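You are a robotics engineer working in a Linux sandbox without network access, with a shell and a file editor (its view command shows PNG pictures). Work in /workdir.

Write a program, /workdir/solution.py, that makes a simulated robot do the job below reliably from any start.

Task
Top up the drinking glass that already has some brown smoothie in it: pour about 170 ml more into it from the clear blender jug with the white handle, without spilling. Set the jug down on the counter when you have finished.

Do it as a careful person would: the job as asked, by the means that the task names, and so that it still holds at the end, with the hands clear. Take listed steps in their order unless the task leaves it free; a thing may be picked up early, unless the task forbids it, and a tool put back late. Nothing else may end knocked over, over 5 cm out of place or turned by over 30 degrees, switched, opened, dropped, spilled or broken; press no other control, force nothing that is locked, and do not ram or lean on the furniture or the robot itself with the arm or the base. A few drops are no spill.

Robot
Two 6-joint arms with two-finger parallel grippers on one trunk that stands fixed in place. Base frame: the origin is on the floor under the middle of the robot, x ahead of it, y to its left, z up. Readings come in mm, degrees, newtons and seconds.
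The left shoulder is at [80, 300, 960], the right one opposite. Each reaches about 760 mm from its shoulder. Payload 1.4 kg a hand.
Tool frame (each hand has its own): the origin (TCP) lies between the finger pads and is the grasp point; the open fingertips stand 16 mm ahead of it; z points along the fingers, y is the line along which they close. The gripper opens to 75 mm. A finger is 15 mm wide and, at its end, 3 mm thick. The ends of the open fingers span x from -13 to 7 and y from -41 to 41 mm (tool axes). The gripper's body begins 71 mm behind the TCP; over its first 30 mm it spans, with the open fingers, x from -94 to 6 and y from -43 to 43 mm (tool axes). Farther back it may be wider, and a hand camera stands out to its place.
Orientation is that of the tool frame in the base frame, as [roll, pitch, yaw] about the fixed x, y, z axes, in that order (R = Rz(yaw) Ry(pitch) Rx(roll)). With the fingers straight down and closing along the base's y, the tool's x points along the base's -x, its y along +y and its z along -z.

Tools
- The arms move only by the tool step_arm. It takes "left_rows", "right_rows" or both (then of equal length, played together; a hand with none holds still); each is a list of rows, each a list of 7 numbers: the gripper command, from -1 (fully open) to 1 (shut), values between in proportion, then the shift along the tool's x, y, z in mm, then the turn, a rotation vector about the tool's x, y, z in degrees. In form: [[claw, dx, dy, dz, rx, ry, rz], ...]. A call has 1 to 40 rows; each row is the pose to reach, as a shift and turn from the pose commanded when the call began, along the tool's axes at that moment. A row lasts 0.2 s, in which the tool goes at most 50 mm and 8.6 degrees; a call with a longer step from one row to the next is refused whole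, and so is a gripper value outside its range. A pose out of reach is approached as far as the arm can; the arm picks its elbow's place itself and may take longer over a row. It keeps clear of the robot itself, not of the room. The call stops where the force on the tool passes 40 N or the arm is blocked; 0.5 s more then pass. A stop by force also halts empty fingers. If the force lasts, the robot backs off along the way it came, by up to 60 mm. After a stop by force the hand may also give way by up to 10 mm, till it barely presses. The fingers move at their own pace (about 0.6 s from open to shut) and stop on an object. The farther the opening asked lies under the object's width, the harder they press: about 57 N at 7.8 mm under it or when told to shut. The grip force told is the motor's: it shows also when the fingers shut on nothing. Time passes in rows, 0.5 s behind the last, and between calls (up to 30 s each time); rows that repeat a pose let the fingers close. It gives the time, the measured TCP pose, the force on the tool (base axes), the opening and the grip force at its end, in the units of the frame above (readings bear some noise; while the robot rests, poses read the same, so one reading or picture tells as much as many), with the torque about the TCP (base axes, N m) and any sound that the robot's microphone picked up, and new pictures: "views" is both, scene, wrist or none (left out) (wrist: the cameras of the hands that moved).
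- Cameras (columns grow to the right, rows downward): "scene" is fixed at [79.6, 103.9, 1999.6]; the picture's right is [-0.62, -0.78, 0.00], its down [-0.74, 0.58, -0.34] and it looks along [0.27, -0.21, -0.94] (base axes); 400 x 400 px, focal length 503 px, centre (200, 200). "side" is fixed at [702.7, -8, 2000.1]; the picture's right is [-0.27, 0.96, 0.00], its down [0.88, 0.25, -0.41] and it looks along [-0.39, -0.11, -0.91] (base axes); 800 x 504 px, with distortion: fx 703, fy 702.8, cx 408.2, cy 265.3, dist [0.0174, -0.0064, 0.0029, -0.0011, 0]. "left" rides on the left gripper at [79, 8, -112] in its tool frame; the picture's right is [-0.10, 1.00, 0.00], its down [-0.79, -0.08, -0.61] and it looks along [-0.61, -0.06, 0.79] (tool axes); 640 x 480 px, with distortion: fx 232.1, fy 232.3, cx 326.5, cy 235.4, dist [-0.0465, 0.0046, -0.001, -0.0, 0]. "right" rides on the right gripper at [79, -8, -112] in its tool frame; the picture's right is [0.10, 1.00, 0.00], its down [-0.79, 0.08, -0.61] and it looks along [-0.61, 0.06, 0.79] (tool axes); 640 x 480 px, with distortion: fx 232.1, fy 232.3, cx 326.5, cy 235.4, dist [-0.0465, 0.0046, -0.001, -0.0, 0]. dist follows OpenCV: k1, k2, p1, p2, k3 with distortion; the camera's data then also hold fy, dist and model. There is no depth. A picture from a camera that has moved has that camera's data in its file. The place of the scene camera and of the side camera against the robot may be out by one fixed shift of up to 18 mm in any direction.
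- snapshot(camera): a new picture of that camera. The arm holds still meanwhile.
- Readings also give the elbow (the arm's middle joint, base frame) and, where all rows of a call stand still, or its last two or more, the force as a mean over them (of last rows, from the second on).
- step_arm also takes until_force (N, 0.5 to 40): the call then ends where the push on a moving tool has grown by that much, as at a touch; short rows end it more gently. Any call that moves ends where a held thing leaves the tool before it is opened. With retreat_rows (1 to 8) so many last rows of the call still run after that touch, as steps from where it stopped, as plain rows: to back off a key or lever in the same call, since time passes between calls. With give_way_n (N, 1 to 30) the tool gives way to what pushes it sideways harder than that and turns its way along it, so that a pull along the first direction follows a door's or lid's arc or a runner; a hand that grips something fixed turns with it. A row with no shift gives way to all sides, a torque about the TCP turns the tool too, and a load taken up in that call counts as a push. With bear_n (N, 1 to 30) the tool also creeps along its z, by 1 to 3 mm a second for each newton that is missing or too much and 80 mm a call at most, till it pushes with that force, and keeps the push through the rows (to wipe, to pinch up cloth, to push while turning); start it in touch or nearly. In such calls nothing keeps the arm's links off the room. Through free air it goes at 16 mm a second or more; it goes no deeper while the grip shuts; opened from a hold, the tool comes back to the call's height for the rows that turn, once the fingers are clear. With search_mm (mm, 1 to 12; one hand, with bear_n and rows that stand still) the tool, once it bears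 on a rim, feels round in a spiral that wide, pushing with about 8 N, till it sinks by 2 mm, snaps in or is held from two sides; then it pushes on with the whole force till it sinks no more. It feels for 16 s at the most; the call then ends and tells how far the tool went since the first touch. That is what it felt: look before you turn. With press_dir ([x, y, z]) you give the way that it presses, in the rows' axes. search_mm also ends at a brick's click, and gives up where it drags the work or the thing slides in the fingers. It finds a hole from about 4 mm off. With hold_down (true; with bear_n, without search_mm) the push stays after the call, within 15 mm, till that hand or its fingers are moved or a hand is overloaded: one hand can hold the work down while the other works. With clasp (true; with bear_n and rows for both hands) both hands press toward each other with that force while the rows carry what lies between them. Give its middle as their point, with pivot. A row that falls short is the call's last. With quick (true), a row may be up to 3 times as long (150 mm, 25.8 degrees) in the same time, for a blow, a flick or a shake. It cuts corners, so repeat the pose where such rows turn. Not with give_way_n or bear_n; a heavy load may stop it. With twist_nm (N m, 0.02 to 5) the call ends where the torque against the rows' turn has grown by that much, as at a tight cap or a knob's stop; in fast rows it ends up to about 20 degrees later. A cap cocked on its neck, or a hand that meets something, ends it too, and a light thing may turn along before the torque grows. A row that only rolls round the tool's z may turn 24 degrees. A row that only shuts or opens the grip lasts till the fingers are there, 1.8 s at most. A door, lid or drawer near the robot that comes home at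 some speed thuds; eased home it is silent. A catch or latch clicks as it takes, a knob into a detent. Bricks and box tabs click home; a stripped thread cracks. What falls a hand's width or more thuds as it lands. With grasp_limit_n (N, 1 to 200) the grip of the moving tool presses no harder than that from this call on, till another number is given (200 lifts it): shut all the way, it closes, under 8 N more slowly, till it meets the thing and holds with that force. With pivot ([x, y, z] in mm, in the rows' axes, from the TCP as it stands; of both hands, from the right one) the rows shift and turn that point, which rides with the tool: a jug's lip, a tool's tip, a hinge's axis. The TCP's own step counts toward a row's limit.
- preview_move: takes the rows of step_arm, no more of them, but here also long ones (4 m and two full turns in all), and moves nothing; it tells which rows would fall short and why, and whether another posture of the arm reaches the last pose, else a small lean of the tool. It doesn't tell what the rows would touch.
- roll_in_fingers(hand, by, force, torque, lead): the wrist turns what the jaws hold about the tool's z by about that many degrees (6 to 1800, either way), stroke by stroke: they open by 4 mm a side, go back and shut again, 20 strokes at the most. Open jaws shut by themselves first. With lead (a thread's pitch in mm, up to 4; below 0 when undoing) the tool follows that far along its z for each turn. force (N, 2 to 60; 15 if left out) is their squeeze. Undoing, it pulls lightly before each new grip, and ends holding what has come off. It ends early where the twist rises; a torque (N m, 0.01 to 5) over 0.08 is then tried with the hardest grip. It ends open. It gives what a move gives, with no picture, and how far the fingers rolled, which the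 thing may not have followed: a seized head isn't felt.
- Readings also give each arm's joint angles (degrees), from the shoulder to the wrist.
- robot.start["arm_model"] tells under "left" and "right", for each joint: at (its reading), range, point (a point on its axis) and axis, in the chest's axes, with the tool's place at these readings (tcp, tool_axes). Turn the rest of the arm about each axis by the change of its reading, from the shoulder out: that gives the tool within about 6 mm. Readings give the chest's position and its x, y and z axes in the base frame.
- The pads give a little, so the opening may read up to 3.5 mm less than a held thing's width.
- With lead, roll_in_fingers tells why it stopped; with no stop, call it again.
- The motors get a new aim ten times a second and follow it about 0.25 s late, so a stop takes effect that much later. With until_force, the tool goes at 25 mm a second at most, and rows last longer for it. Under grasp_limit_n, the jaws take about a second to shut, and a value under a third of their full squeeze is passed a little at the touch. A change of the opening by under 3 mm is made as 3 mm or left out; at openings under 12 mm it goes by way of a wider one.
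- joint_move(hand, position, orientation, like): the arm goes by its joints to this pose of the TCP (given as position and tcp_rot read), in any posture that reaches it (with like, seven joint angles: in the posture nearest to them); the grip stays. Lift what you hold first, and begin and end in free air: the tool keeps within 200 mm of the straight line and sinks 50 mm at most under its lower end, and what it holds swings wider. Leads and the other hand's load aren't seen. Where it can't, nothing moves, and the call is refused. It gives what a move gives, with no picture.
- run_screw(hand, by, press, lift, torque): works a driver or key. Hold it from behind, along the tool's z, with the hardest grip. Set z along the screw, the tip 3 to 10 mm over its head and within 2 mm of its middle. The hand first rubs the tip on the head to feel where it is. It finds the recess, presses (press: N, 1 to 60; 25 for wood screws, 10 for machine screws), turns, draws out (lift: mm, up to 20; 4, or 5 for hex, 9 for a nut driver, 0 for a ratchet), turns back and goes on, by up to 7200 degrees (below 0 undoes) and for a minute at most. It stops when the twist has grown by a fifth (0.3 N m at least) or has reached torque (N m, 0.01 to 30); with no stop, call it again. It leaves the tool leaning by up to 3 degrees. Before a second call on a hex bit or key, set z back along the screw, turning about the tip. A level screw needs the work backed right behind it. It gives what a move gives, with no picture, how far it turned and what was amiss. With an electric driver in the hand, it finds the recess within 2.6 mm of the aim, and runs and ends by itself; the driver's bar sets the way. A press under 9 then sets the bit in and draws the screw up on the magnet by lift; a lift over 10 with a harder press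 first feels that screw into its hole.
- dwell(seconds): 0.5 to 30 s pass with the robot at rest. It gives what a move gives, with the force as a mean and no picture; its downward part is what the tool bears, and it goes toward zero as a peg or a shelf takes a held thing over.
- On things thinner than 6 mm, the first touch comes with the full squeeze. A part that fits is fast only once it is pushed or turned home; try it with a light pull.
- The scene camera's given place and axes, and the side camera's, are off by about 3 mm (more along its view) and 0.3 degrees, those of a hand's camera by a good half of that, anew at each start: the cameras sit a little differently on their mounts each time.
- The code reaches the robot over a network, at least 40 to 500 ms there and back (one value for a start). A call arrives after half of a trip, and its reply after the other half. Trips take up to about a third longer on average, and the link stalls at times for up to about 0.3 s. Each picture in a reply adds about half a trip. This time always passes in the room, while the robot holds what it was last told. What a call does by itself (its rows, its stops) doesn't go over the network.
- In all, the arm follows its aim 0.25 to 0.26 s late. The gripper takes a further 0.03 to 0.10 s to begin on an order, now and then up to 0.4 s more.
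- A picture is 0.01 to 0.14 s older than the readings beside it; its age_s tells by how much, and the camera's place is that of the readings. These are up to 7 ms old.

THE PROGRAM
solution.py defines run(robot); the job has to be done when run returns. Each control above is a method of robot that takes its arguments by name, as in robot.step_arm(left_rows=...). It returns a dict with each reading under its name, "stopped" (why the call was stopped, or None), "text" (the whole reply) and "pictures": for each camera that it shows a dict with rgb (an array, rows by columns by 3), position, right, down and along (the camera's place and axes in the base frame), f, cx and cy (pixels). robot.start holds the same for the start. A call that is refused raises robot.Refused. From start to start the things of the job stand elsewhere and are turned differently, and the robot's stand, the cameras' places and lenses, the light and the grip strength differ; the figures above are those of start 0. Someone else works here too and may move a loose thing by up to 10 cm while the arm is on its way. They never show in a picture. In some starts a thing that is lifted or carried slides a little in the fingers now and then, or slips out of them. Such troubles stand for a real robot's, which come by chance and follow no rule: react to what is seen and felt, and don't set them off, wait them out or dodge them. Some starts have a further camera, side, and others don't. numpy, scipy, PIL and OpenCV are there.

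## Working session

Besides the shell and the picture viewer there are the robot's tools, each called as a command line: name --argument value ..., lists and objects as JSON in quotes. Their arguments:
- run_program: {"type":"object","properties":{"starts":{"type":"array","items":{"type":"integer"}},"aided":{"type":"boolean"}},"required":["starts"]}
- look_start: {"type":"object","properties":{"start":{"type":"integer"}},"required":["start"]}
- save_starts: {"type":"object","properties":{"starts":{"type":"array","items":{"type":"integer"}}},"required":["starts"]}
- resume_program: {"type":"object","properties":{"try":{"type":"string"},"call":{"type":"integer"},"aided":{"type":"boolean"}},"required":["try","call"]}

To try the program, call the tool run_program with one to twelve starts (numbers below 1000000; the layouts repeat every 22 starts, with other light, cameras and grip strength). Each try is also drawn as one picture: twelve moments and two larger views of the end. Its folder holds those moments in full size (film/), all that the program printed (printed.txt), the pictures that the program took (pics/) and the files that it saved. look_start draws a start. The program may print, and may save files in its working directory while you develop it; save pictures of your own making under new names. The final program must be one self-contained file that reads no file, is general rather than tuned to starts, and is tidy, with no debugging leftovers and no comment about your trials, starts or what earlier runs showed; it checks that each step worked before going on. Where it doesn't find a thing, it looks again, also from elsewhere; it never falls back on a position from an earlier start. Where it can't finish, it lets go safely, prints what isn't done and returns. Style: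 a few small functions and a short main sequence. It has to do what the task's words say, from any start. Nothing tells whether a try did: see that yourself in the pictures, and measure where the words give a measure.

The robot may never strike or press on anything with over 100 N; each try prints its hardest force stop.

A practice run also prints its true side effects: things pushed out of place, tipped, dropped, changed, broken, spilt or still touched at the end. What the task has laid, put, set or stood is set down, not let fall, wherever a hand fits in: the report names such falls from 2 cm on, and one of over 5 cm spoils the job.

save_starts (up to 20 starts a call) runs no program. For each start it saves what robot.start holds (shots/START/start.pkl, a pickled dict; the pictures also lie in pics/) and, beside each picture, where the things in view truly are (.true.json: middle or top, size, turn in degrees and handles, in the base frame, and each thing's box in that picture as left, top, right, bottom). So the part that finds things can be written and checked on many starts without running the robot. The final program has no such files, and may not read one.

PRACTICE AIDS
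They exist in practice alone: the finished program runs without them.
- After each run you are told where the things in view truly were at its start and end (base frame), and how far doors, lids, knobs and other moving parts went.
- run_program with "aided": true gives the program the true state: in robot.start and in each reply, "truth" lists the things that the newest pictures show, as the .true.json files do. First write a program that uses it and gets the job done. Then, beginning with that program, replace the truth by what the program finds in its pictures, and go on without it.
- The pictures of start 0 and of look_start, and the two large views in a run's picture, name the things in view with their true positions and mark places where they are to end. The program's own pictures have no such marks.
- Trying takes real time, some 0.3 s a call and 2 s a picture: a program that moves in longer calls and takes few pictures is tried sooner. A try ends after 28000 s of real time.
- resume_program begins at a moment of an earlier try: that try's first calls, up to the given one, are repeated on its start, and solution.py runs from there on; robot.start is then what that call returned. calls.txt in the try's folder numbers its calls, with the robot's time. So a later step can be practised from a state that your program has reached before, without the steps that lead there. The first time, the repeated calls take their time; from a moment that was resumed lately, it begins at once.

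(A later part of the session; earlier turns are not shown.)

```bash
cd /workdir; wc -l src/*.py; cat src/g_act.py
```

```text
  144 src/a_base.py
  116 src/b_cam.py
   83 src/c_arm.py
   79 src/d_plan.py
  205 src/e_see.py
  159 src/f_hold.py
  353 src/g_act.py
   41 src/h_main.py
 1180 total
AMOUNT = 170.0
OPEN, AJAR, SHUT = -1, -0.25, 1
INSIDE = np.random.default_rng(0).uniform([-62, -62, JUG_SHAPE[0]], [62, 62, JUG_HEIGHT], (40000, 3))
SPECK = np.ptp(INSIDE, axis=0).prod() / len(INSIDE) / 1000
INSIDE = INSIDE[norm(INSIDE[:, :2]) < radius(JUG_SHAPE, INSIDE[:, 2])]


def surface_height(millilitres, up):
    """How far this much smoothie reaches along the vertical, given in the jug's axes."""
    return np.sort(INSIDE @ up)[int(millilitres / SPECK)]


def brim_tilt(millilitres):
    """The tilt at which this much smoothie comes up to the spout."""
    for tilt in np.arange(30, 88, 0.5):
        up = turn(EY, tilt)[2]
        if surface_height(max(millilitres, 0), up) > (LIP - 10 * EX) @ up:
            break
    return tilt


def views(arms):
    """Pictures of those hand cameras whose place could be found, and of the scene camera."""
    pics = [arm.look() for arm in arms]
    return [pic for pic in pics if pic["placed"]] + [snap(arms[0].robot, "scene")]


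def survey(arms, known, first_view=0):
    """Draw both hands back and find the things; look from elsewhere till they show."""
    for view in range(first_view, first_view + 6):
        for arm in arms:
            with suppress(Retry):
                travel(arm, rest_pose(arm, view), all_posts(known) if known else [])
        things = find_things(views(arms))
        if things:
            return things
    raise GiveUp("the jug and the glass are not both seen standing on the counter")


def require_glass(pics, things, jug):
    """Where the glass does not show in its place but elsewhere, note that place and break off."""
    if fit(pics, glass_outline, (things.glass, np.eye(3)), things.depth, [4, 4, 0, 0, 0, 0, 2])[2] < 0.22:
        glass, _, score = find_glass(pics, jug)
        if score > 0.33 and norm(glass[0] - things.glass) > 15:
            things.glass[:] = glass[0]
            raise Retry("the glass has been moved")


def inspect(step, things):
    """Go near the handle and see that nothing has been moved meanwhile."""
    travel(step.arm, inspect_pose(step, things), all_posts(things))
    pics, known = views((step.arm, step.arm.other)), upright(*things.jug)
    jug, _, score = best_fit(fit(pics, whole_jug_outline, pose, things.level, [6, 6, 0, 0, 0, 4, 2])
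                             for pose in [known] + jug_guesses(pics, known[0]))
    if score < 0.22 or norm(jug[0] - known[0]) > 15 or norm(rotvec(jug[1] @ known[1].T)) > 10:
        raise Retry("the jug is no longer where it was")
    require_glass(pics, things, jug)
    return things._replace(jug=np.r_[jug[0][:2], bearing(jug[1][:, 0])])


def reach_handle(step, things):
    """Bring the open fingers round the handle, sighting it on the way."""
    arm, jug = step.arm, upright(*things.jug)
    arm.grip(AJAR)
    travel(arm, arm.joints(*drawn_back(compose(jug, step.grip), APPROACH)), all_posts(things))
    for back in (APPROACH, 48):
        arm.line(*drawn_back(compose(jug, step.grip), back))
        arm.settle()
        pics, spread = [arm.look(False)], [9, 9, 8, 2.5, 2.5, 3, 1]
        jug, _, score = best_fit(fit(pics, jug_outline, raised(jug, by), things.level, spread, GRIP_POINT, 60)
                                 for by in (0, 15, -15))
        if score < 0.3:
            raise Retry("the handle is not before the hand")
    arm.line(*compose(jug, step.grip), step=20)
    arm.settle()


def lip_of(jug):
    return jug[0] + jug[1] @ LIP


def foot_of(jug):
    """The lowest point of the jug's foot."""
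    return jug[0] - jug[1] @ unit(jug[1][2] * [1, 1, 0] + 1e-9) * radius(JUG_WALL, 0)


def swung(jug, spin):
    return compose(jug, about(GRIP_POINT, turn(spin, 1)))


def sight_jug(pics, last, planned, millilitres, usual):
    """Pose and score of the held jug; sought ever farther from where it was till it scores about as usual."""
    slipped = (swung(planned, spin) for spin in product((-20, 0, 20), (0, 12, 24, 36), (-44, -22, 0, 22, 44)))
    grounded = (jug for jug in slipped if abs(foot_of(jug)[2] - COUNTER) < 16)
    best = (None, 0.13)
    for guesses, swing, doubt, enough in (([last], 2.5, 0, 0.92), ([planned, swung(planned, 14 * EY)], 7, 0.02, 0.8),
                                          (grounded, 8, 0.03, 0)):
        for guess in guesses:
            level, spread = surface_height(millilitres, guess[1][2]), [4, 4, 6, swing, swing, swing, 3]
            jug, _, score = fit(pics, whole_jug_outline, guess, level, spread, GRIP_POINT)
            best = max(best, (jug, score - doubt), key=lambda seen: seen[1])
        if best[1] > enough * max(usual, 0.2):
            break
    return best


class Load:
    """The jug in one hand; grip is the tool in the jug's axes, as last seen."""

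    def __init__(self, step, things):
        self.arm, self.grip, self.planned = step.arm, step.grip, step.grip
        self.home = self.target = upright(*things.jug)
        self.content, self.trouble, self.pics, self.score = volume(JUG_SHAPE, things.level), None, [], 0.25

    def pose(self):
        return compose(self.arm.pose(), undo(self.grip))

    def swing(self):
        return norm(rotvec(self.grip[1] @ self.planned[1].T))

    def fallen(self):
        """Whether the jug has left the fingers, or has slipped in them till it leans on the counter."""
        return self.arm.gap < 8 or self.swing() > 21 and foot_of(self.pose())[2] < COUNTER + 8

    def joints(self, jug, weight):
        """Joint angles for this pose; at the joints' limits the jug's turn gives way first, its place last."""
        def misfit(q):
            p, R = compose(self.arm.pose(q), undo(self.grip))
            return np.r_[p - jug[0], rotvec(R @ jug[1].T) * [3, 3, 0.5]]

        q = self.arm.joints(*compose(jug, self.grip))
        give = weight * sag(self.arm.side, q, self.arm.centre)
        low, high = LOW + 2 + np.maximum(give, 0), HIGH - 2 + np.minimum(give, 0)
        return least_squares(misfit, np.clip(q, low + 0.1, high - 0.1), bounds=(low, high)).x

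    def steer(self, jug, share):
        """Bring the jug to this pose, bearing this share of its weight."""
        self.target, self.arm.centre = jug, mass_centre(jug, self.grip)
        weight = share * (5 + 0.0103 * self.content)
        try:
            self.arm.go(self.joints(jug, weight), weight)
        except Retry as trouble:
            self.trouble = trouble

    def move(self, jug, share=1.0, gain=0.5):
        """Steer a jug that has not fallen; gain trims away the error that is left."""
        if not self.fallen():
            self.steer(jug, share)
            self.arm.trim = self.arm.trim + gain * np.clip(self.arm.goal - self.arm.q, -1.5, 1.5)

    def sight(self, pic):
        """The jug's pose by the other hand's picture, the scene camera's and this hand's; None if unseen."""
        body, planned = balls(self.arm, self.arm.q), compose(self.arm.pose(), undo(self.planned))
        self.pics = [hide(pic, body), hide(snap(self.arm.robot, "scene"), body)]
        jug, self.score = sight_jug(self.pics + [self.arm.look(False)], self.pose(), planned, self.content, self.score)
        if not jug:
            self.trouble = Retry("the jug is not to be seen in the fingers")
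        return jug

    def check(self, pic=None):
        """See how the jug sits in the fingers."""
        self.arm.rest()
        jug = self.sight(pic or self.arm.other.look(False))
        if jug:
            self.grip = compose(undo(jug), self.arm.pose())
        return jug

    def require_firm(self):
        if self.trouble:
            raise self.trouble
        if self.arm.force < 25 or not 8 < self.arm.gap < 21:
            raise Retry("the handle does not sit firmly in the fingers")
        if self.swing() > 21 or norm(self.grip[0] - self.planned[0]) > 35:
            raise Retry("the jug has slid in the fingers")


def slide_jug(load, place, yaw):
    """Draw the jug to this place and turn it there, with its foot on the counter."""
    start = load.pose()
    spot = np.r_[start[0][:2] + place - load.home[0][:2], start[0][2]]
    corners = [start, (spot, start[1]), (spot, turn(EZ, yaw)), (spot, turn(EZ, yaw))]
    for a, b in zip(corners, corners[1:]):
        for pose in between(a, b, strides(a, b, 30)):
            load.move(pose, 0.3, 0.3)
            load.require_firm()
    load.arm.trim = np.zeros(6)
    load.move(load.pose(), 0, 0)


def pick_up(load):
    start = load.pose()
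    for share, lift in ((0.3, 0), (0.6, 2), (0.88, 4), (1, LIFT)):
        load.move(raised(start, lift), share, 0)
        load.require_firm()
    for _ in range(2):
        load.check()
        load.require_firm()
        load.move(raised(load.home, LIFT))


def carry(load, glass, jug):
    """Carry the jug low round the glass to this pose, stopping for a look at it after each stride."""
    for pose in way_round(glass, load.target, jug, strides(load.target, jug)):
        if load.fallen():
            return
        load.move(pose)
        load.check()
        yield


class Watch:
    """The free hand's camera at its lookout. Keeps the glass's place and level as this camera has them."""

    def __init__(self, load, lookout, things):
        self.arm, self.glass, self.depth = load.arm.other, things.glass, things.depth
        travel(self.arm, lookout, glass_post(self.glass), [placed(load.pose(), JUG_BALLS)])
        self.arm.settle()
        self.look(True)

    def look(self, anew):
        """Millilitres in the glass. Anew, the camera's place and the glass's are found afresh."""
        if anew:
            self.view = self.arm.look()
        else:
            self.view = dict(self.view, rgb=snap(self.arm.robot, self.arm.name)["rgb"])
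            del self.view["colours"]
        spread = [6, 6, 3, 0, 0, 0, 2] if anew else [1, 1, 1, 0, 0, 0, 6]
        glass, self.depth, score = fit([self.view], glass_outline, (self.glass, np.eye(3)), self.depth, spread)
        if score < 0.2:
            raise Retry("the glass is not to be seen where it was")
        self.glass = glass[0] if anew else self.glass
        return volume(GLASS_SHAPE, self.depth)


def take_aim(load, watch, yaw):
    """Tilt the jug till the smoothie is nearly at the spout, with the lip over the glass."""
    last = brim_tilt(load.content) - 6
    for i, tilt in enumerate([*np.linspace(0, last, 7), *[last] * 6]):
        load.move(pour_pose(watch.glass, yaw, tilt))
        watch.look(True)
        if tilt > 40:
            load.arm.look()
        jug = load.check(watch.view)
        load.require_firm()
        if i > 6 and norm(lip_of(jug) - lip_of(pour_pose(watch.glass, yaw, tilt))) < 9:
            return
    raise Retry("the lip is not seen to come to rest over the glass")


def hold_lip(load, watch):
    """Keep the lip over the glass should the jug slide a little in the fingers."""
    guess, jug = load.pose(), load.sight(watch.view)
    if not jug or norm(lip_of(jug) - lip_of(load.target)) > 25:
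        raise Retry("the jug has shifted over the glass")
    load.grip = (load.grip[0] - 0.3 * (lip_of(jug) - lip_of(guess)) @ guess[1], load.grip[1])
    load.require_firm()


def pour(load, watch, yaw, goal):
    """Tilt on, keeping a gentle stream, till the glass is about to hold the goal; then stop the stream."""
    tilt, amount, rate = tilt_of(load.target), watch.look(False), 0
    total, limit = load.content + amount, brim_tilt(load.content + amount - goal) + 6
    while amount + 0.8 * rate < goal:
        if goal - amount > 20 + 3 * rate:
            hold_lip(load, watch)
        tilt += np.clip(0.07 * (np.clip((goal - amount) / 5, 7, 18) - rate), -3, 1.2)
        if tilt > limit:
            raise Retry("the level in the glass does not rise as it should")
        then, had = load.arm.time, amount
        load.move(pour_pose(watch.glass, yaw, tilt), gain=0.3)
        amount = watch.look(False)
        rate, load.content = (amount - had) / (load.arm.time - then), total - amount
    for _ in range(2):
        load.move(pour_pose(watch.glass, yaw, tilt - 5))


def fill_glass(load, step, things, wanted):
    """Pour so many millilitres under the other hand's eye, and right the jug again."""
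    glass = things.glass
    try:
        watch = Watch(load, step.lookout, things)
        glass, goal = watch.glass, watch.look(False) + wanted
        take_aim(load, watch, step.yaw)
        for _ in range(3):
            if watch.look(False) > goal - 6:
                return
            pour(load, watch, step.yaw, goal)
    finally:
        tilt = tilt_of(load.target)
        for tilt in np.linspace(tilt, 0, int(tilt / 11) + 2)[1:]:
            load.check()
            load.move(pour_pose(glass, step.yaw, tilt))
        travel(step.arm.other, rest_pose(step.arm.other), glass_post(glass), [placed(load.pose(), JUG_BALLS)])


def put_down(load, glass):
    """Take the jug to its home, lower it onto the counter and hand its weight over."""
    load.check()
    for _ in carry(load, glass, raised(load.home, LIFT)):
        pass
    for lift in (10, 4):
        load.move(raised(load.home, lift), 1, 0)
    trim = load.arm.trim
    for share in (0.8, 0.55, 0.3, 0):
        load.arm.trim = share * trim
        load.move(load.home, share, 0)


def stand_up(load):
    """See that the jug stands; where it leans on the fingers, go with its handle as it rocks back onto its foot."""
    for _ in range(3):
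        jug, hand, load.arm.trim = load.check() or load.pose(), load.arm.pose()[1], np.zeros(6)
        foot, axis, tilt = foot_of(jug), unit(np.cross(jug[1][:, 2], EZ)), tilt_of(jug)
        if tilt < 6 and load.arm.weight < 2:
            return
        for angle in np.linspace(0, tilt, int(tilt / 7) + 2)[1:]:
            pose = raised(compose(about(foot, turn(axis, angle)), jug), COUNTER - foot[2])
            load.grip = (load.grip[0], pose[1].T @ hand)
            load.steer(pose, 0.15)


def serve(load, step, things, wanted):
    """Lift the jug, pour from it, and set it down again whatever happens."""
    try:
        pick_up(load)
        for _ in carry(load, things.glass, pour_pose(things.glass, step.yaw, 0)):
            load.require_firm()
            require_glass(load.pics, things, load.pose())
        fill_glass(load, step, things, wanted)
    finally:
        put_down(load, things.glass)
        stand_up(load)


def let_go(arm):
    arm.weight, arm.trim = 0.0, np.zeros(6)
    arm.grip(AJAR)
    arm.line(*drawn_back(arm.pose(), APPROACH))


def use_jug(step, things, wanted):
    """Take the handle, pour or slide the jug round for a better grip, and let go."""
    reach_handle(step, things)
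    load = Load(step, things)
    try:
        step.arm.grip(SHUT)
        load.require_firm()
        if step.lookout is None:
            slide_jug(load, step.place, step.yaw)
        else:
            serve(load, step, things, wanted)
    finally:
        let_go(step.arm)
```

```bash
cd /workdir; cat src/h_main.py; cat src/c_arm.py; cat emu.py; cat dbg.py; ls runs | tail -20
```

```text
def wake(robot):
    """Both arms, with hands that stand low drawn up clear of the counter."""
    reference = speckles(robot.start["pictures"]["scene"])
    arms = left, right = Arm(robot, "left", reference), Arm(robot, "right", reference)
    left.other, right.other = right, left
    for arm in arms:
        if arm.q[2] > 105:
            with suppress(Retry):
                arm.line(arm.pose()[0] + [-30, 0, 130], arm.pose()[1])
    return arms


def take_step(arms, things, wanted):
    """Plan and do one step. Returns the things as they should stand now, and whether it was the pour."""
    step = next_step(arms, things)
    things = inspect(step, things)
    use_jug(step, things, wanted)
    if step.lookout is None:
        return things._replace(jug=np.r_[step.place, step.yaw]), False
    return things, True


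def run(robot):
    arms, added, failures = wake(robot), 0, 0
    try:
        things = survey(arms, None)
        before = volume(GLASS_SHAPE, things.depth)
        for _ in range(14):
            try:
                things, poured = take_step(arms, things, AMOUNT - added)
            except Retry as trouble:
                print("Looking again:", trouble)
                poured, failures = False, failures + 1
            things = survey(arms, things, failures)
            added = volume(GLASS_SHAPE, things.depth) - before
            if added > AMOUNT - (30 if poured else 15):
                print(f"Done: about {added:.0f} ml poured into the glass, and the jug stands on the counter.")
                return
        raise GiveUp("the steps keep failing")
    except GiveUp as trouble:
        print(f"Not done: {trouble}. About {added:.0f} of the {AMOUNT:.0f} ml were last seen added to the glass.")
class Arm:
    """One arm. Poses are true ones, in the scene camera's frame; joint angles are readings."""

    SPREAD = np.array([0.6, 0.5, 0.6, 2, 1.5, 2.5, 2, 2, 2, 12, 9, 4])

    def __init__(self, robot, name, reference):
        self.robot, self.name, self.side, self.reference, self.other = robot, name, SIDE[name], reference, None
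        self.read(robot.start)
        self.goal, self.weight, self.centre, self.trim = self.q.copy(), 0.0, np.zeros(3), np.zeros(6)
        self.model, self.records = np.zeros(12), []
        self.place(robot.start["pictures"][name])

    def read(self, reply):
        self.q = np.delete(reply[self.name + "_joint angles"], 2)
        self.gap, self.force, self.time = reply[self.name + "_finger_gap"], reply[self.name + "_grasp_force"], reply["t"]

    def pose(self, q=None):
        """The model holds the errors of the six joints, of the tool's place and of the shoulder's."""
        p, R, _ = forward(self.side, (self.q if q is None else q) + self.model[:6])
        return p + R @ self.model[6:9] + self.model[9:], R

    def joints(self, p, R):
        return inverse(self.side, p - R @ self.model[6:9] - self.model[9:], R) - self.model[:6]

    def go(self, goal, weight=None):
        """Go to these joint angles, aiming past them by what the load and the joints' friction take away."""
        self.goal, self.weight = goal, self.weight if weight is None else weight
        drag = FRICTION * (1 + self.weight / 18) * np.clip((goal - self.q) / 0.3, -1, 1)
        command = np.clip(goal + drag - self.weight * sag(self.side, goal, self.centre) + self.trim, LOW + 1, HIGH - 1)
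        p, R, _ = forward(self.side, command)
        angles = Rotation.from_matrix(R).as_euler("xyz", degrees=True)
        try:
            reply = self.robot.joint_move(hand=self.name, position=p.tolist(), orientation=angles.tolist(),
                                          like=np.insert(command, 2, 0).tolist())
            self.read(reply)
        except self.robot.Refused as refusal:
            reply = {"stopped": str(refusal)}
        if reply["stopped"]:
            self.goal = self.q.copy()
            raise Retry(f"the {self.name} arm did not get there: {reply['stopped']}")

    def line(self, p, R, step=40):
        here = self.pose(self.goal)
        for pose in between(here, (p, R), strides(here, (p, R), step)):
            self.go(self.joints(*pose))

    def settle(self):
        self.trim = self.trim + 0.3 * (self.goal - self.q)
        self.go(self.goal)

    def rest(self):
        self.read(self.robot.dwell(seconds=0.5))

    def grip(self, claw):
        """Work the fingers; shutting, till they press."""
        for _ in range(3):
            self.read(self.robot.step_arm(**{self.name + "_rows": [[claw, 0, 0, 0, 0, 0, 0]] * 5}))
            if claw < 1 or self.force > 25:
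                return

    def look(self, anew=True):
        return self.place(snap(self.robot, self.name), anew)

    def place(self, pic, anew=True):
        """The picture with its camera where it truly is: by the model, or anew by the counter's pattern."""
        p, R, _ = forward(self.side, self.q)
        pic = dict(pic, tool=(p, R), hidden=gripper_mask(pic, p, R, self.gap))
        J = jacobian(self.side, self.q, pic["position"])
        effect = np.block([[np.radians(J[:3]), R, np.eye(3)], [J[3:], np.zeros((3, 6))]])
        for nod in (0, 3, -3, 6, -6) if anew else ():
            error = register(self.reference, pic, effect @ self.model + np.r_[0, 0, 0, nod * pic["right"]])
            if error is not None:
                self.learn(effect, error)
                return dict(displaced(pic, error), placed=True)
        return dict(displaced(pic, effect @ self.model), placed=False)

    def learn(self, effect, error):
        def misfit(model):
            return np.r_[np.ravel([(e @ model - seen) / np.repeat([1.5, 0.3], 3) for e, seen in self.records]),
                         model / self.SPREAD]

        self.records.append((effect, error))
        self.model = least_squares(misfit, self.model, loss="soft_l1").x
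EM={'n':0,'done':False}
_move=Load.move
class Stop(Exception): pass
def move(s,jug,share=1.0,gain=0.5):
    _move(s,jug,share,gain);a=s.arm
    if share==1 and not EM['done']:
        EM['n']+=1
        if EM['n']==EM.setdefault('at',int(abs(a.robot.start['left_position'][0])*10)%5+3):
            EM['done']=True;rows={a.name+'_rows':[[1,0,0,0,0,0,0]]*4};w=a.weight
            a.robot.step_arm(grasp_limit_n=3,**{a.name+'_rows':[[0.1,0,0,0,0,0,0]]});a.go(a.goal);a.robot.step_arm(**rows);a.go(a.goal);print('EMU at',EM['n'],a.gap,a.force)
            a.robot.step_arm(grasp_limit_n=200,**rows);a.go(a.goal)
Load.move=move
def _run(robot):
    arms=wake(robot);things=survey(arms,None)
    for _ in range(4):
        try: things,p=take_step(arms,things,170)
        except Retry as e: print('Looking again:',e)
        things=survey(arms,things)
        if EM['done']: next_step(arms,things);return
def fill_glass(*a): raise Retry('test ends')
import builtins,pickle,traceback
np.set_printoptions(precision=1,suppress=True,linewidth=200)
def print(*a): builtins.print(*a,file=open('log.txt','a'),flush=True)
DBG={'t':0,'truth':[],'rec':[],'jug':None,'glass':None}
def true_jug(t):
    c=np.array(t['centre']);h=np.array(t['handles'][0])
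    def res(x):
        R=turn(EZ,x[0])@turn(EY,x[1])@turn(EX,x[2])
        return np.r_[(c+R@[-90,0,54]-h)/0.5,((bearing(R[:,0])-t['yaw']+180)%360-180)/0.3,(np.degrees(np.arccos(R[2,2]))-t['tilt'])/0.3]
    x=min((least_squares(res,[t['yaw'],s*t['tilt']+.1,0.1]) for s in (1,-1)),key=lambda r:r.cost).x
    R=turn(EZ,x[0])@turn(EY,x[1])@turn(EX,x[2]);return c-R@[-27,0,122.5],R
class Spy:
    def __init__(s,r): s.r=r;s.start=r.start;s.Refused=r.Refused;s.note(r.start)
    def note(s,rep):
        DBG['t']=rep.get('t',DBG['t'])
        if 't' in rep: DBG['rep']=rep
        for t in rep.get('truth') or []:
            if 'jug' in t['name']: DBG['jug']=t
            if 'patterned' in t['name']: DBG['glass']=np.r_[t['centre'][:2],940]
        if rep.get('stopped'): print('  STOPPED',rep['t'],rep['stopped'])
        if 'thud' in rep.get('text',''): print('  SOUND',rep['t'],rep['text'][-200:])
    def __getattr__(s,k):
        def f(**a):
            if 'like' in a: DBG['cmd']=np.delete(a['like'],2)
            rep=getattr(s.r,k)(**a);s.note(rep);return rep
        return f
def wrap(owner,name,after):
    f=owner[name] if isinstance(owner,dict) else getattr(owner,name)
    def g(*a,**k):
        r=f(*a,**k);after(r,*a,**k);return r
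    if isinstance(owner,dict): owner[name]=g
    else: setattr(owner,name,g)
def slim(p): return {k:v for k,v in p.items() if k!='colours'}
def tj():
    t=DBG['jug'];return f"true yaw {t['yaw']} tilt {t['tilt']} {t['centre']}" if t else ''
GL=globals();SC=[];NS=[1]
FITS=[];PICS={}
import zlib
def keep(p):
    k=(zlib.crc32(p['rgb'][::8,::8].tobytes()),zlib.crc32(p['hidden'][::4,::4].tobytes()) if 'hidden' in p else 0,zlib.crc32(np.array(p['position']).tobytes()))
    if k not in PICS:
        PICS[k]={n:v for n,v in slim(p).items() if n not in('rgb','hidden')}
        for n in('rgb','hidden'):
            if n in p: f=f'tmp_{len(PICS)}{n}.npy';np.save(f,p[n]);PICS[k][n]=f
    return k
def a_fit(r,pics,outline,pose,level,*a,**k):
    SC.append(round(float(r[2]),2))
    FITS.append(dict(t=DBG['t'],pics=[keep(p) for p in pics],outline=outline.__name__,start=(pose,level),args=a,result=r,jug=DBG['jug'],glass=DBG['glass']))
wrap(GL,'fit',a_fit)
_go=Arm.go
MOVES=[]
def go(s,*a,**k):
    q0=s.q.copy()
    try: _go(s,*a,**k)
    finally:
        w=s.weight*sag(s.side,s.goal,s.centre);rel=''
        if s.gap<40 and DBG['jug'] and 'grip' in DBG:
            j=true_jug(DBG['jug']);g=compose(undo(j),s.pose());rel=f"inhand {g[0]-DBG['grip'][0]} {rotvec(DBG['grip'][1]@g[1].T)} foot {j[0][2]-940-50*np.sin(np.radians(tilt_of(j))):.0f} tilt {tilt_of(j):.0f}"
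        MOVES.append((s.side,q0,s.goal.copy(),w,s.trim.copy(),s.q.copy(),s.weight,DBG.get('cmd')))
        builtins.print(f"{DBG['t']:.1f}",s.name[0],'goal',s.goal.round().astype(int),'q-goal',s.q-s.goal,'err',s.pose()[0]-s.pose(s.goal)[0],'w',round(s.weight,1),'gap',s.gap,DBG['rep'][s.name+'_grasp_force'],rel,file=open('moves.txt','a'))
Arm.go=go
def a_find(r,pics):
    if r:
        DBG.setdefault('first',r);DBG['last']=r
        if DBG['jug']: DBG['off']=r.glass-DBG['glass']
    print(f"{DBG['t']:.0f} find",len(pics),sorted(SC[-26:-14])[::-1][:3],max(SC[-14:]),*( [r.jug,round(r.level,1),r.glass[:2],round(r.depth,1)] if r else [None]),tj(),DBG['glass'])
wrap(GL,'find_things',a_find)
def a_step(st,*a):
    z=(turn(EY,-GRIP_LEAN)@st.grip[1])[:,2];b=bearing(z);print(f"PLAN {st.arm.name[0].upper()}{'+' if b<0 else '-'} p{np.degrees(np.arcsin(-z[2])):.0f} s{90-abs(b):.0f} {'POUR' if st.lookout is not None else 'turn'} {(st.yaw+180)%360-180:.0f} ({st.cost:.2f})",'' if st.place is None else (st.place-a[1].jug[:2]).round());DBG['grip']=st.grip
wrap(GL,'next_step',a_step)
wrap(GL,'inspect',lambda r,*a:print(f"{DBG['t']:.0f} inspect",SC[-6:]))
wrap(GL,'require_glass',lambda r,*a:FITS[-2]['outline']=='glass_outline' and FITS[-9]['outline']=='glass_outline' and print(f"{DBG['t']:.0f} glass low",SC[-15],max(SC[-14:])))
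wrap(GL,'reach_handle',lambda r,*a:print(f"{DBG['t']:.0f} reach",SC[-6:],best_fit(f['result'] for f in FITS[-3:])[0][0],tj()))
def terr(j):
    if not DBG['jug']: return ''
    T=true_jug(DBG['jug']);return f"err {j[0]-T[0]-DBG['off']} {rotvec(T[1].T@j[1])}"
def lip_true():
    if not DBG['jug']: return ''
    j=true_jug(DBG['jug']);return j[0]+j[1]@LIP-DBG['glass']
def a_sight(j,s,pic):
    FITS[-1]['all']=FITS[-1]['pics'];FITS[-1]['planned']=compose(s.arm.pose(),undo(s.planned));w=DBG.get('w')
    if not j: return print(f"{DBG['t']:.0f} sight None",SC[-NS[0]:],tj())
    g=compose(undo(j),s.arm.pose());tt=DBG['jug'] and DBG['jug']['tilt']
    if w and pic is w.view: print(f"{DBG['t']:.1f} lip",SC[-NS[0]-1:],int(pic['placed']),f"{w.depth:.1f} ml {volume(GLASS_SHAPE,w.depth):.0f} tilt {tilt_of(s.target):.1f} {tilt_of(j):.1f}",tt,'seen',lip_of(j)-w.glass,'true',lip_true(),g[0]-DBG['grip'][0],rotvec(DBG['grip'][1]@g[1].T))
    else: print(f"{DBG['t']:.0f} check",SC[-NS[0]:],'gap',s.arm.gap,g[0]-DBG['grip'][0],rotvec(DBG['grip'][1]@g[1].T),terr(j),tt)
_sight=Load.sight
def sight(s,pic):
    n=len(SC);r=_sight(s,pic);NS[0]=min(4,len(SC)-n);SC[-4:]=SC[-4:] if len(SC)-n<=4 else [len(SC)-n]+sorted(SC[n:])[-3:];a_sight(r,s,pic)
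    if OWN and (DBG.setdefault('k',0)%2==0):
        a=s.arm;keep=a.model.copy(),list(a.records);own=a.look();a.model,a.records=keep
        own['modelpose']=a.pose();PICS[id(own['rgb'])]=own;FITS[-1]['own']=id(own['rgb'])
    DBG['k']=DBG.get('k',0)+1
    return r
OWN=False
Load.sight=sight
wrap(Watch,'look',lambda r,w,a:DBG.update(w=w))
_pour=pour
def pour(load,watch,yaw,goal):
    print(f"{DBG['t']:.0f} POUR brim {brim_tilt(load.content)} have {volume(GLASS_SHAPE,watch.depth):.0f} goal {goal:.0f}");DBG['w']=watch;_pour(load,watch,yaw,goal)
wrap(GL,'fill_glass',lambda r,*a:print(f"{DBG['t']:.0f} filled {DBG['w'].depth:.1f} ml {volume(GLASS_SHAPE,DBG['w'].depth):.0f}"))
_run=run
def run(robot):
    try: _run(Spy(robot))
    except Exception: print(*traceback.format_exc().splitlines()[-1:],[f.name for f in traceback.extract_tb(__import__('sys').exc_info()[2])],SC[-2:])
    a,b=DBG.get('first'),DBG.get('last')
    print('END',DBG['t'],a and f'glass +{volume(GLASS_SHAPE,b.depth)-volume(GLASS_SHAPE,a.depth):.0f} jug -{volume(JUG_SHAPE,a.level)-volume(JUG_SHAPE,b.level):.0f}')
    pickle.dump((FITS,{k:{n:cv2.imencode('.png',np.load(v))[1] if n in ('rgb','hidden') else v for n,v in slim(p).items()} for k,p in PICS.items()}),open('rec.pkl','wb'))
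    pickle.dump(MOVES,open('moves.pkl','wb'))
    import glob,os,resource
    for f in glob.glob('tmp_*.npy'): os.remove(f)
    print('MEM',resource.getrusage(resource.RUSAGE_SELF).ru_maxrss//1024)
042_start241
043_start1101
043_start11011
043_start12116
043_start13206
043_start2207
043_start3308
043_start4409
043_start5512
043_start6617
043_start7718
043_start8819
043_start9920
044_start9920
045_start0
045_start12
045_start17
045_start20
045_start3
045_start6
```

```bash
cd /workdir; cat ev.sh lg.sh; cat runs/045_start20/log.txt | cut -c1-200; echo; cat runs/045_start17/log.txt | cut -c1-200
```

```text
#!/bin/bash
# ev.sh dir from to : merged moves+log
( sed -E 's/goal \[[^]]*\] q-goal \[[^]]*\]//' $1/moves.txt | awk -v a=$2 -v b=$3 '$1>=a && $1<=b && /inhand/'; grep -E "^[0-9]+ (check|sight)" $1/log.txt | awk -v a=$2 -v b=$3 '$1>=a && $1<=b' ) | sort -s -n -k1,1 | sed -E 's/  */ /g; s/\[ /[/g; s/\.[0-9]([] ])/\1/g' | cut -c1-125
#!/bin/bash
# lg.sh RUNNO [pattern]: condensed logs
for d in runs/$1*; do echo "== $d"; grep -E "${2:-PLAN|gain:|Not done|POUR|filled|END|STOP|SOUND|run_path|Error|None|MEM}" $d/log.txt | cut -c1-${3:-150} | sed 's/  */ /g' | tr '\n' '|'; echo; done
5 find 3 [0.38, 0.27, 0.26] 0.43 [ 510.9 -113.2    4.1] 108.8 [558.2 247.2] 41.1 true yaw 4.0 tilt 0 [484.0, -109.0, 1063.0] [556. 262. 940.]
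PLAN L+ p10 s0 POUR 40 (2.85) 
16 inspect [0.38, 0.38, 0.25, 0.24, 0.25, 0.38]
30 reach [0.54, 0.54, 0.53, 0.55, 0.54, 0.53] [ 513.3 -115.9  942. ] true yaw 4.0 tilt 0 [484.0, -109.0, 1063.0]
36 check [0.24] gap 16.6 [5.5 4.1 4.9] [1.  1.7 2.4] err [-5.8 11.2 -2. ] [1.2 1.8 0.1] 1
38 check [0.25] gap 16.6 [9.4 4.6 6.1] [0.2 0.8 2.1] err [-4.8  9.5 -1.5] [0.1 1.  0.8] 2
EMU at 4 0.0 38.7
50 sight None [0.07, 0.08, 0.09] true yaw 17.0 tilt 0 [415.0, -86.0, 1063.0]
52 sight None [0.07, 0.08, 0.09] true yaw 17.0 tilt 0 [415.0, -86.0, 1063.0]
54 sight None [0.07, 0.08, 0.08] true yaw 17.0 tilt 0 [415.0, -86.0, 1063.0]
59 sight None [0.07, 0.05, 0.06] true yaw 18.0 tilt 13 [440.0, -101.0, 1075.0]
64 sight None [7, 0.07, 0.07, 0.08] true yaw 23.0 tilt 88 [446.0, -255.0, 990.0]
Looking again: the jug is not to be seen in the fingers
74 find 3 [0.18, 0.15, 0.15] 0.44 None true yaw 23.0 tilt 88 [446.0, -255.0, 990.0] [556. 262. 940.]
83 find 3 [0.16, 0.15, 0.13] 0.4 None true yaw 23.0 tilt 88 [446.0, -255.0, 990.0] [556. 262. 940.]
92 find 3 [0.17, 0.17, 0.15] 0.38 None true yaw 23.0 tilt 88 [446.0, -255.0, 990.0] [556. 262. 940.]
100 find 3 [0.16, 0.15, 0.15] 0.44 None true yaw 23.0 tilt 88 [446.0, -255.0, 990.0] [556. 262. 940.]
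108 find 3 [0.14, 0.14, 0.14] 0.4 None true yaw 23.0 tilt 88 [446.0, -255.0, 990.0] [556. 262. 940.]
117 find 3 [0.18, 0.17, 0.16] 0.39 None true yaw 23.0 tilt 88 [446.0, -255.0, 990.0] [556. 262. 940.]
<run_path>.GiveUp: the jug and the glass are not both seen standing on the counter ['run', '_run', 'survey'] [0.12, 0.23]
END 117.0 glass +0 jug -0
MEM 169

13 find 3 [0.46, 0.46, 0.46] 0.45 [ 560.5 -219.6   96.1] 97.6 [574.7  23.6] 41.6 true yaw 96.0 tilt 0 [554.0, -248.0, 1063.0] [562.  20. 940.]
PLAN R+ p10 s0 POUR 80 (1.99) 
25 inspect [0.34, 0.34, 0.23, 0.23, 0.23, 0.43]
40 reach [0.57, 0.57, 0.57, 0.52, 0.54, 0.53] [ 555.5 -224.8  941.5] true yaw 96.0 tilt 0 [554.0, -248.0, 1063.0]
47 check [0.21, 0.21, 0.21] gap 16.7 [ 0.9 -1.2  5.8] [ 2.6 -1.1 -2.2] err [-8.1 -2.3  2.7] [ 1.6  0.3 -0.3] 2
50 check [0.23] gap 16.3 [ 0.  -1.2  9.4] [ 5.7 -0.9 -1.7] err [-8.7 -2.7  0.7] [ 2.6  0.5 -1.5] 1
EMU at 4 0.0 0.2
63 sight None [0.07, 0.08, 0.07] true yaw 113.0 tilt 0 [579.0, -232.0, 1063.0]
65 sight None [0.07, 0.05, 0.06] true yaw 113.0 tilt 0 [579.0, -232.0, 1063.0]
68 sight None [0.06, 0.06, 0.04] true yaw 113.0 tilt 0 [579.0, -232.0, 1063.0]
73 check [25, 0.2, 0.21, 0.21] gap 0.0 [ 0.9 -4.6 -2.9] [ 4.1  9.9 30.8] err [ 35.4 -15.7   4.3] [-16.9  16.8   6.1] 0
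82 check [0.2] gap 0.0 [2.  4.2 1.2] [34.4 -0.6 23.6] err [ -0.2 -16.8   3.4] [-0.7  8.7  0.6] 12
Looking again: the jug is not to be seen in the fingers
98 find 3 [0.14, 0.13, 0.13] 0.35 None true yaw 94.0 tilt 66 [180.0, -240.0, 1082.0] [562.  20. 940.]
  SOUND 107.9 nt angles: [14.5, -11.0, 0.0, 54.5, 86.7, 93.0, 3.3]
right_elbow: [31.0, -308.0, 1218.9]
chest position: [-0.1, -0.1, 960.1]
chest axes: [[1.0, 0.0, 0.0], [0.0, 1.0, 0.0], [0.0, 0.0, 1.0]]
heard: thud
108 find 3 [0.11, 0.11, 0.1] 0.42 None true yaw 53.0 tilt 88 [366.0, -240.0, 50.0] [562.  20. 940.]
118 find 3 [0.13, 0.12, 0.12] 0.42 None true yaw 53.0 tilt 88 [366.0, -240.0, 50.0] [562.  20. 940.]
127 find 3 [0.14, 0.13, 0.13] 0.46 None true yaw 53.0 tilt 88 [366.0, -240.0, 50.0] [562.  20. 940.]
136 find 3 [0.11, 0.11, 0.11] 0.42 None true yaw 53.0 tilt 88 [366.0, -240.0, 50.0] [562.  20. 940.]
146 find 3 [0.13, 0.13, 0.12] 0.42 None true yaw 53.0 tilt 88 [366.0, -240.0, 50.0] [562.  20. 940.]
<run_path>.GiveUp: the jug and the glass are not both seen standing on the counter ['run', '_run', 'survey'] [0.07, 0.12]
END 145.6 glass +0 jug -0
MEM 173
```

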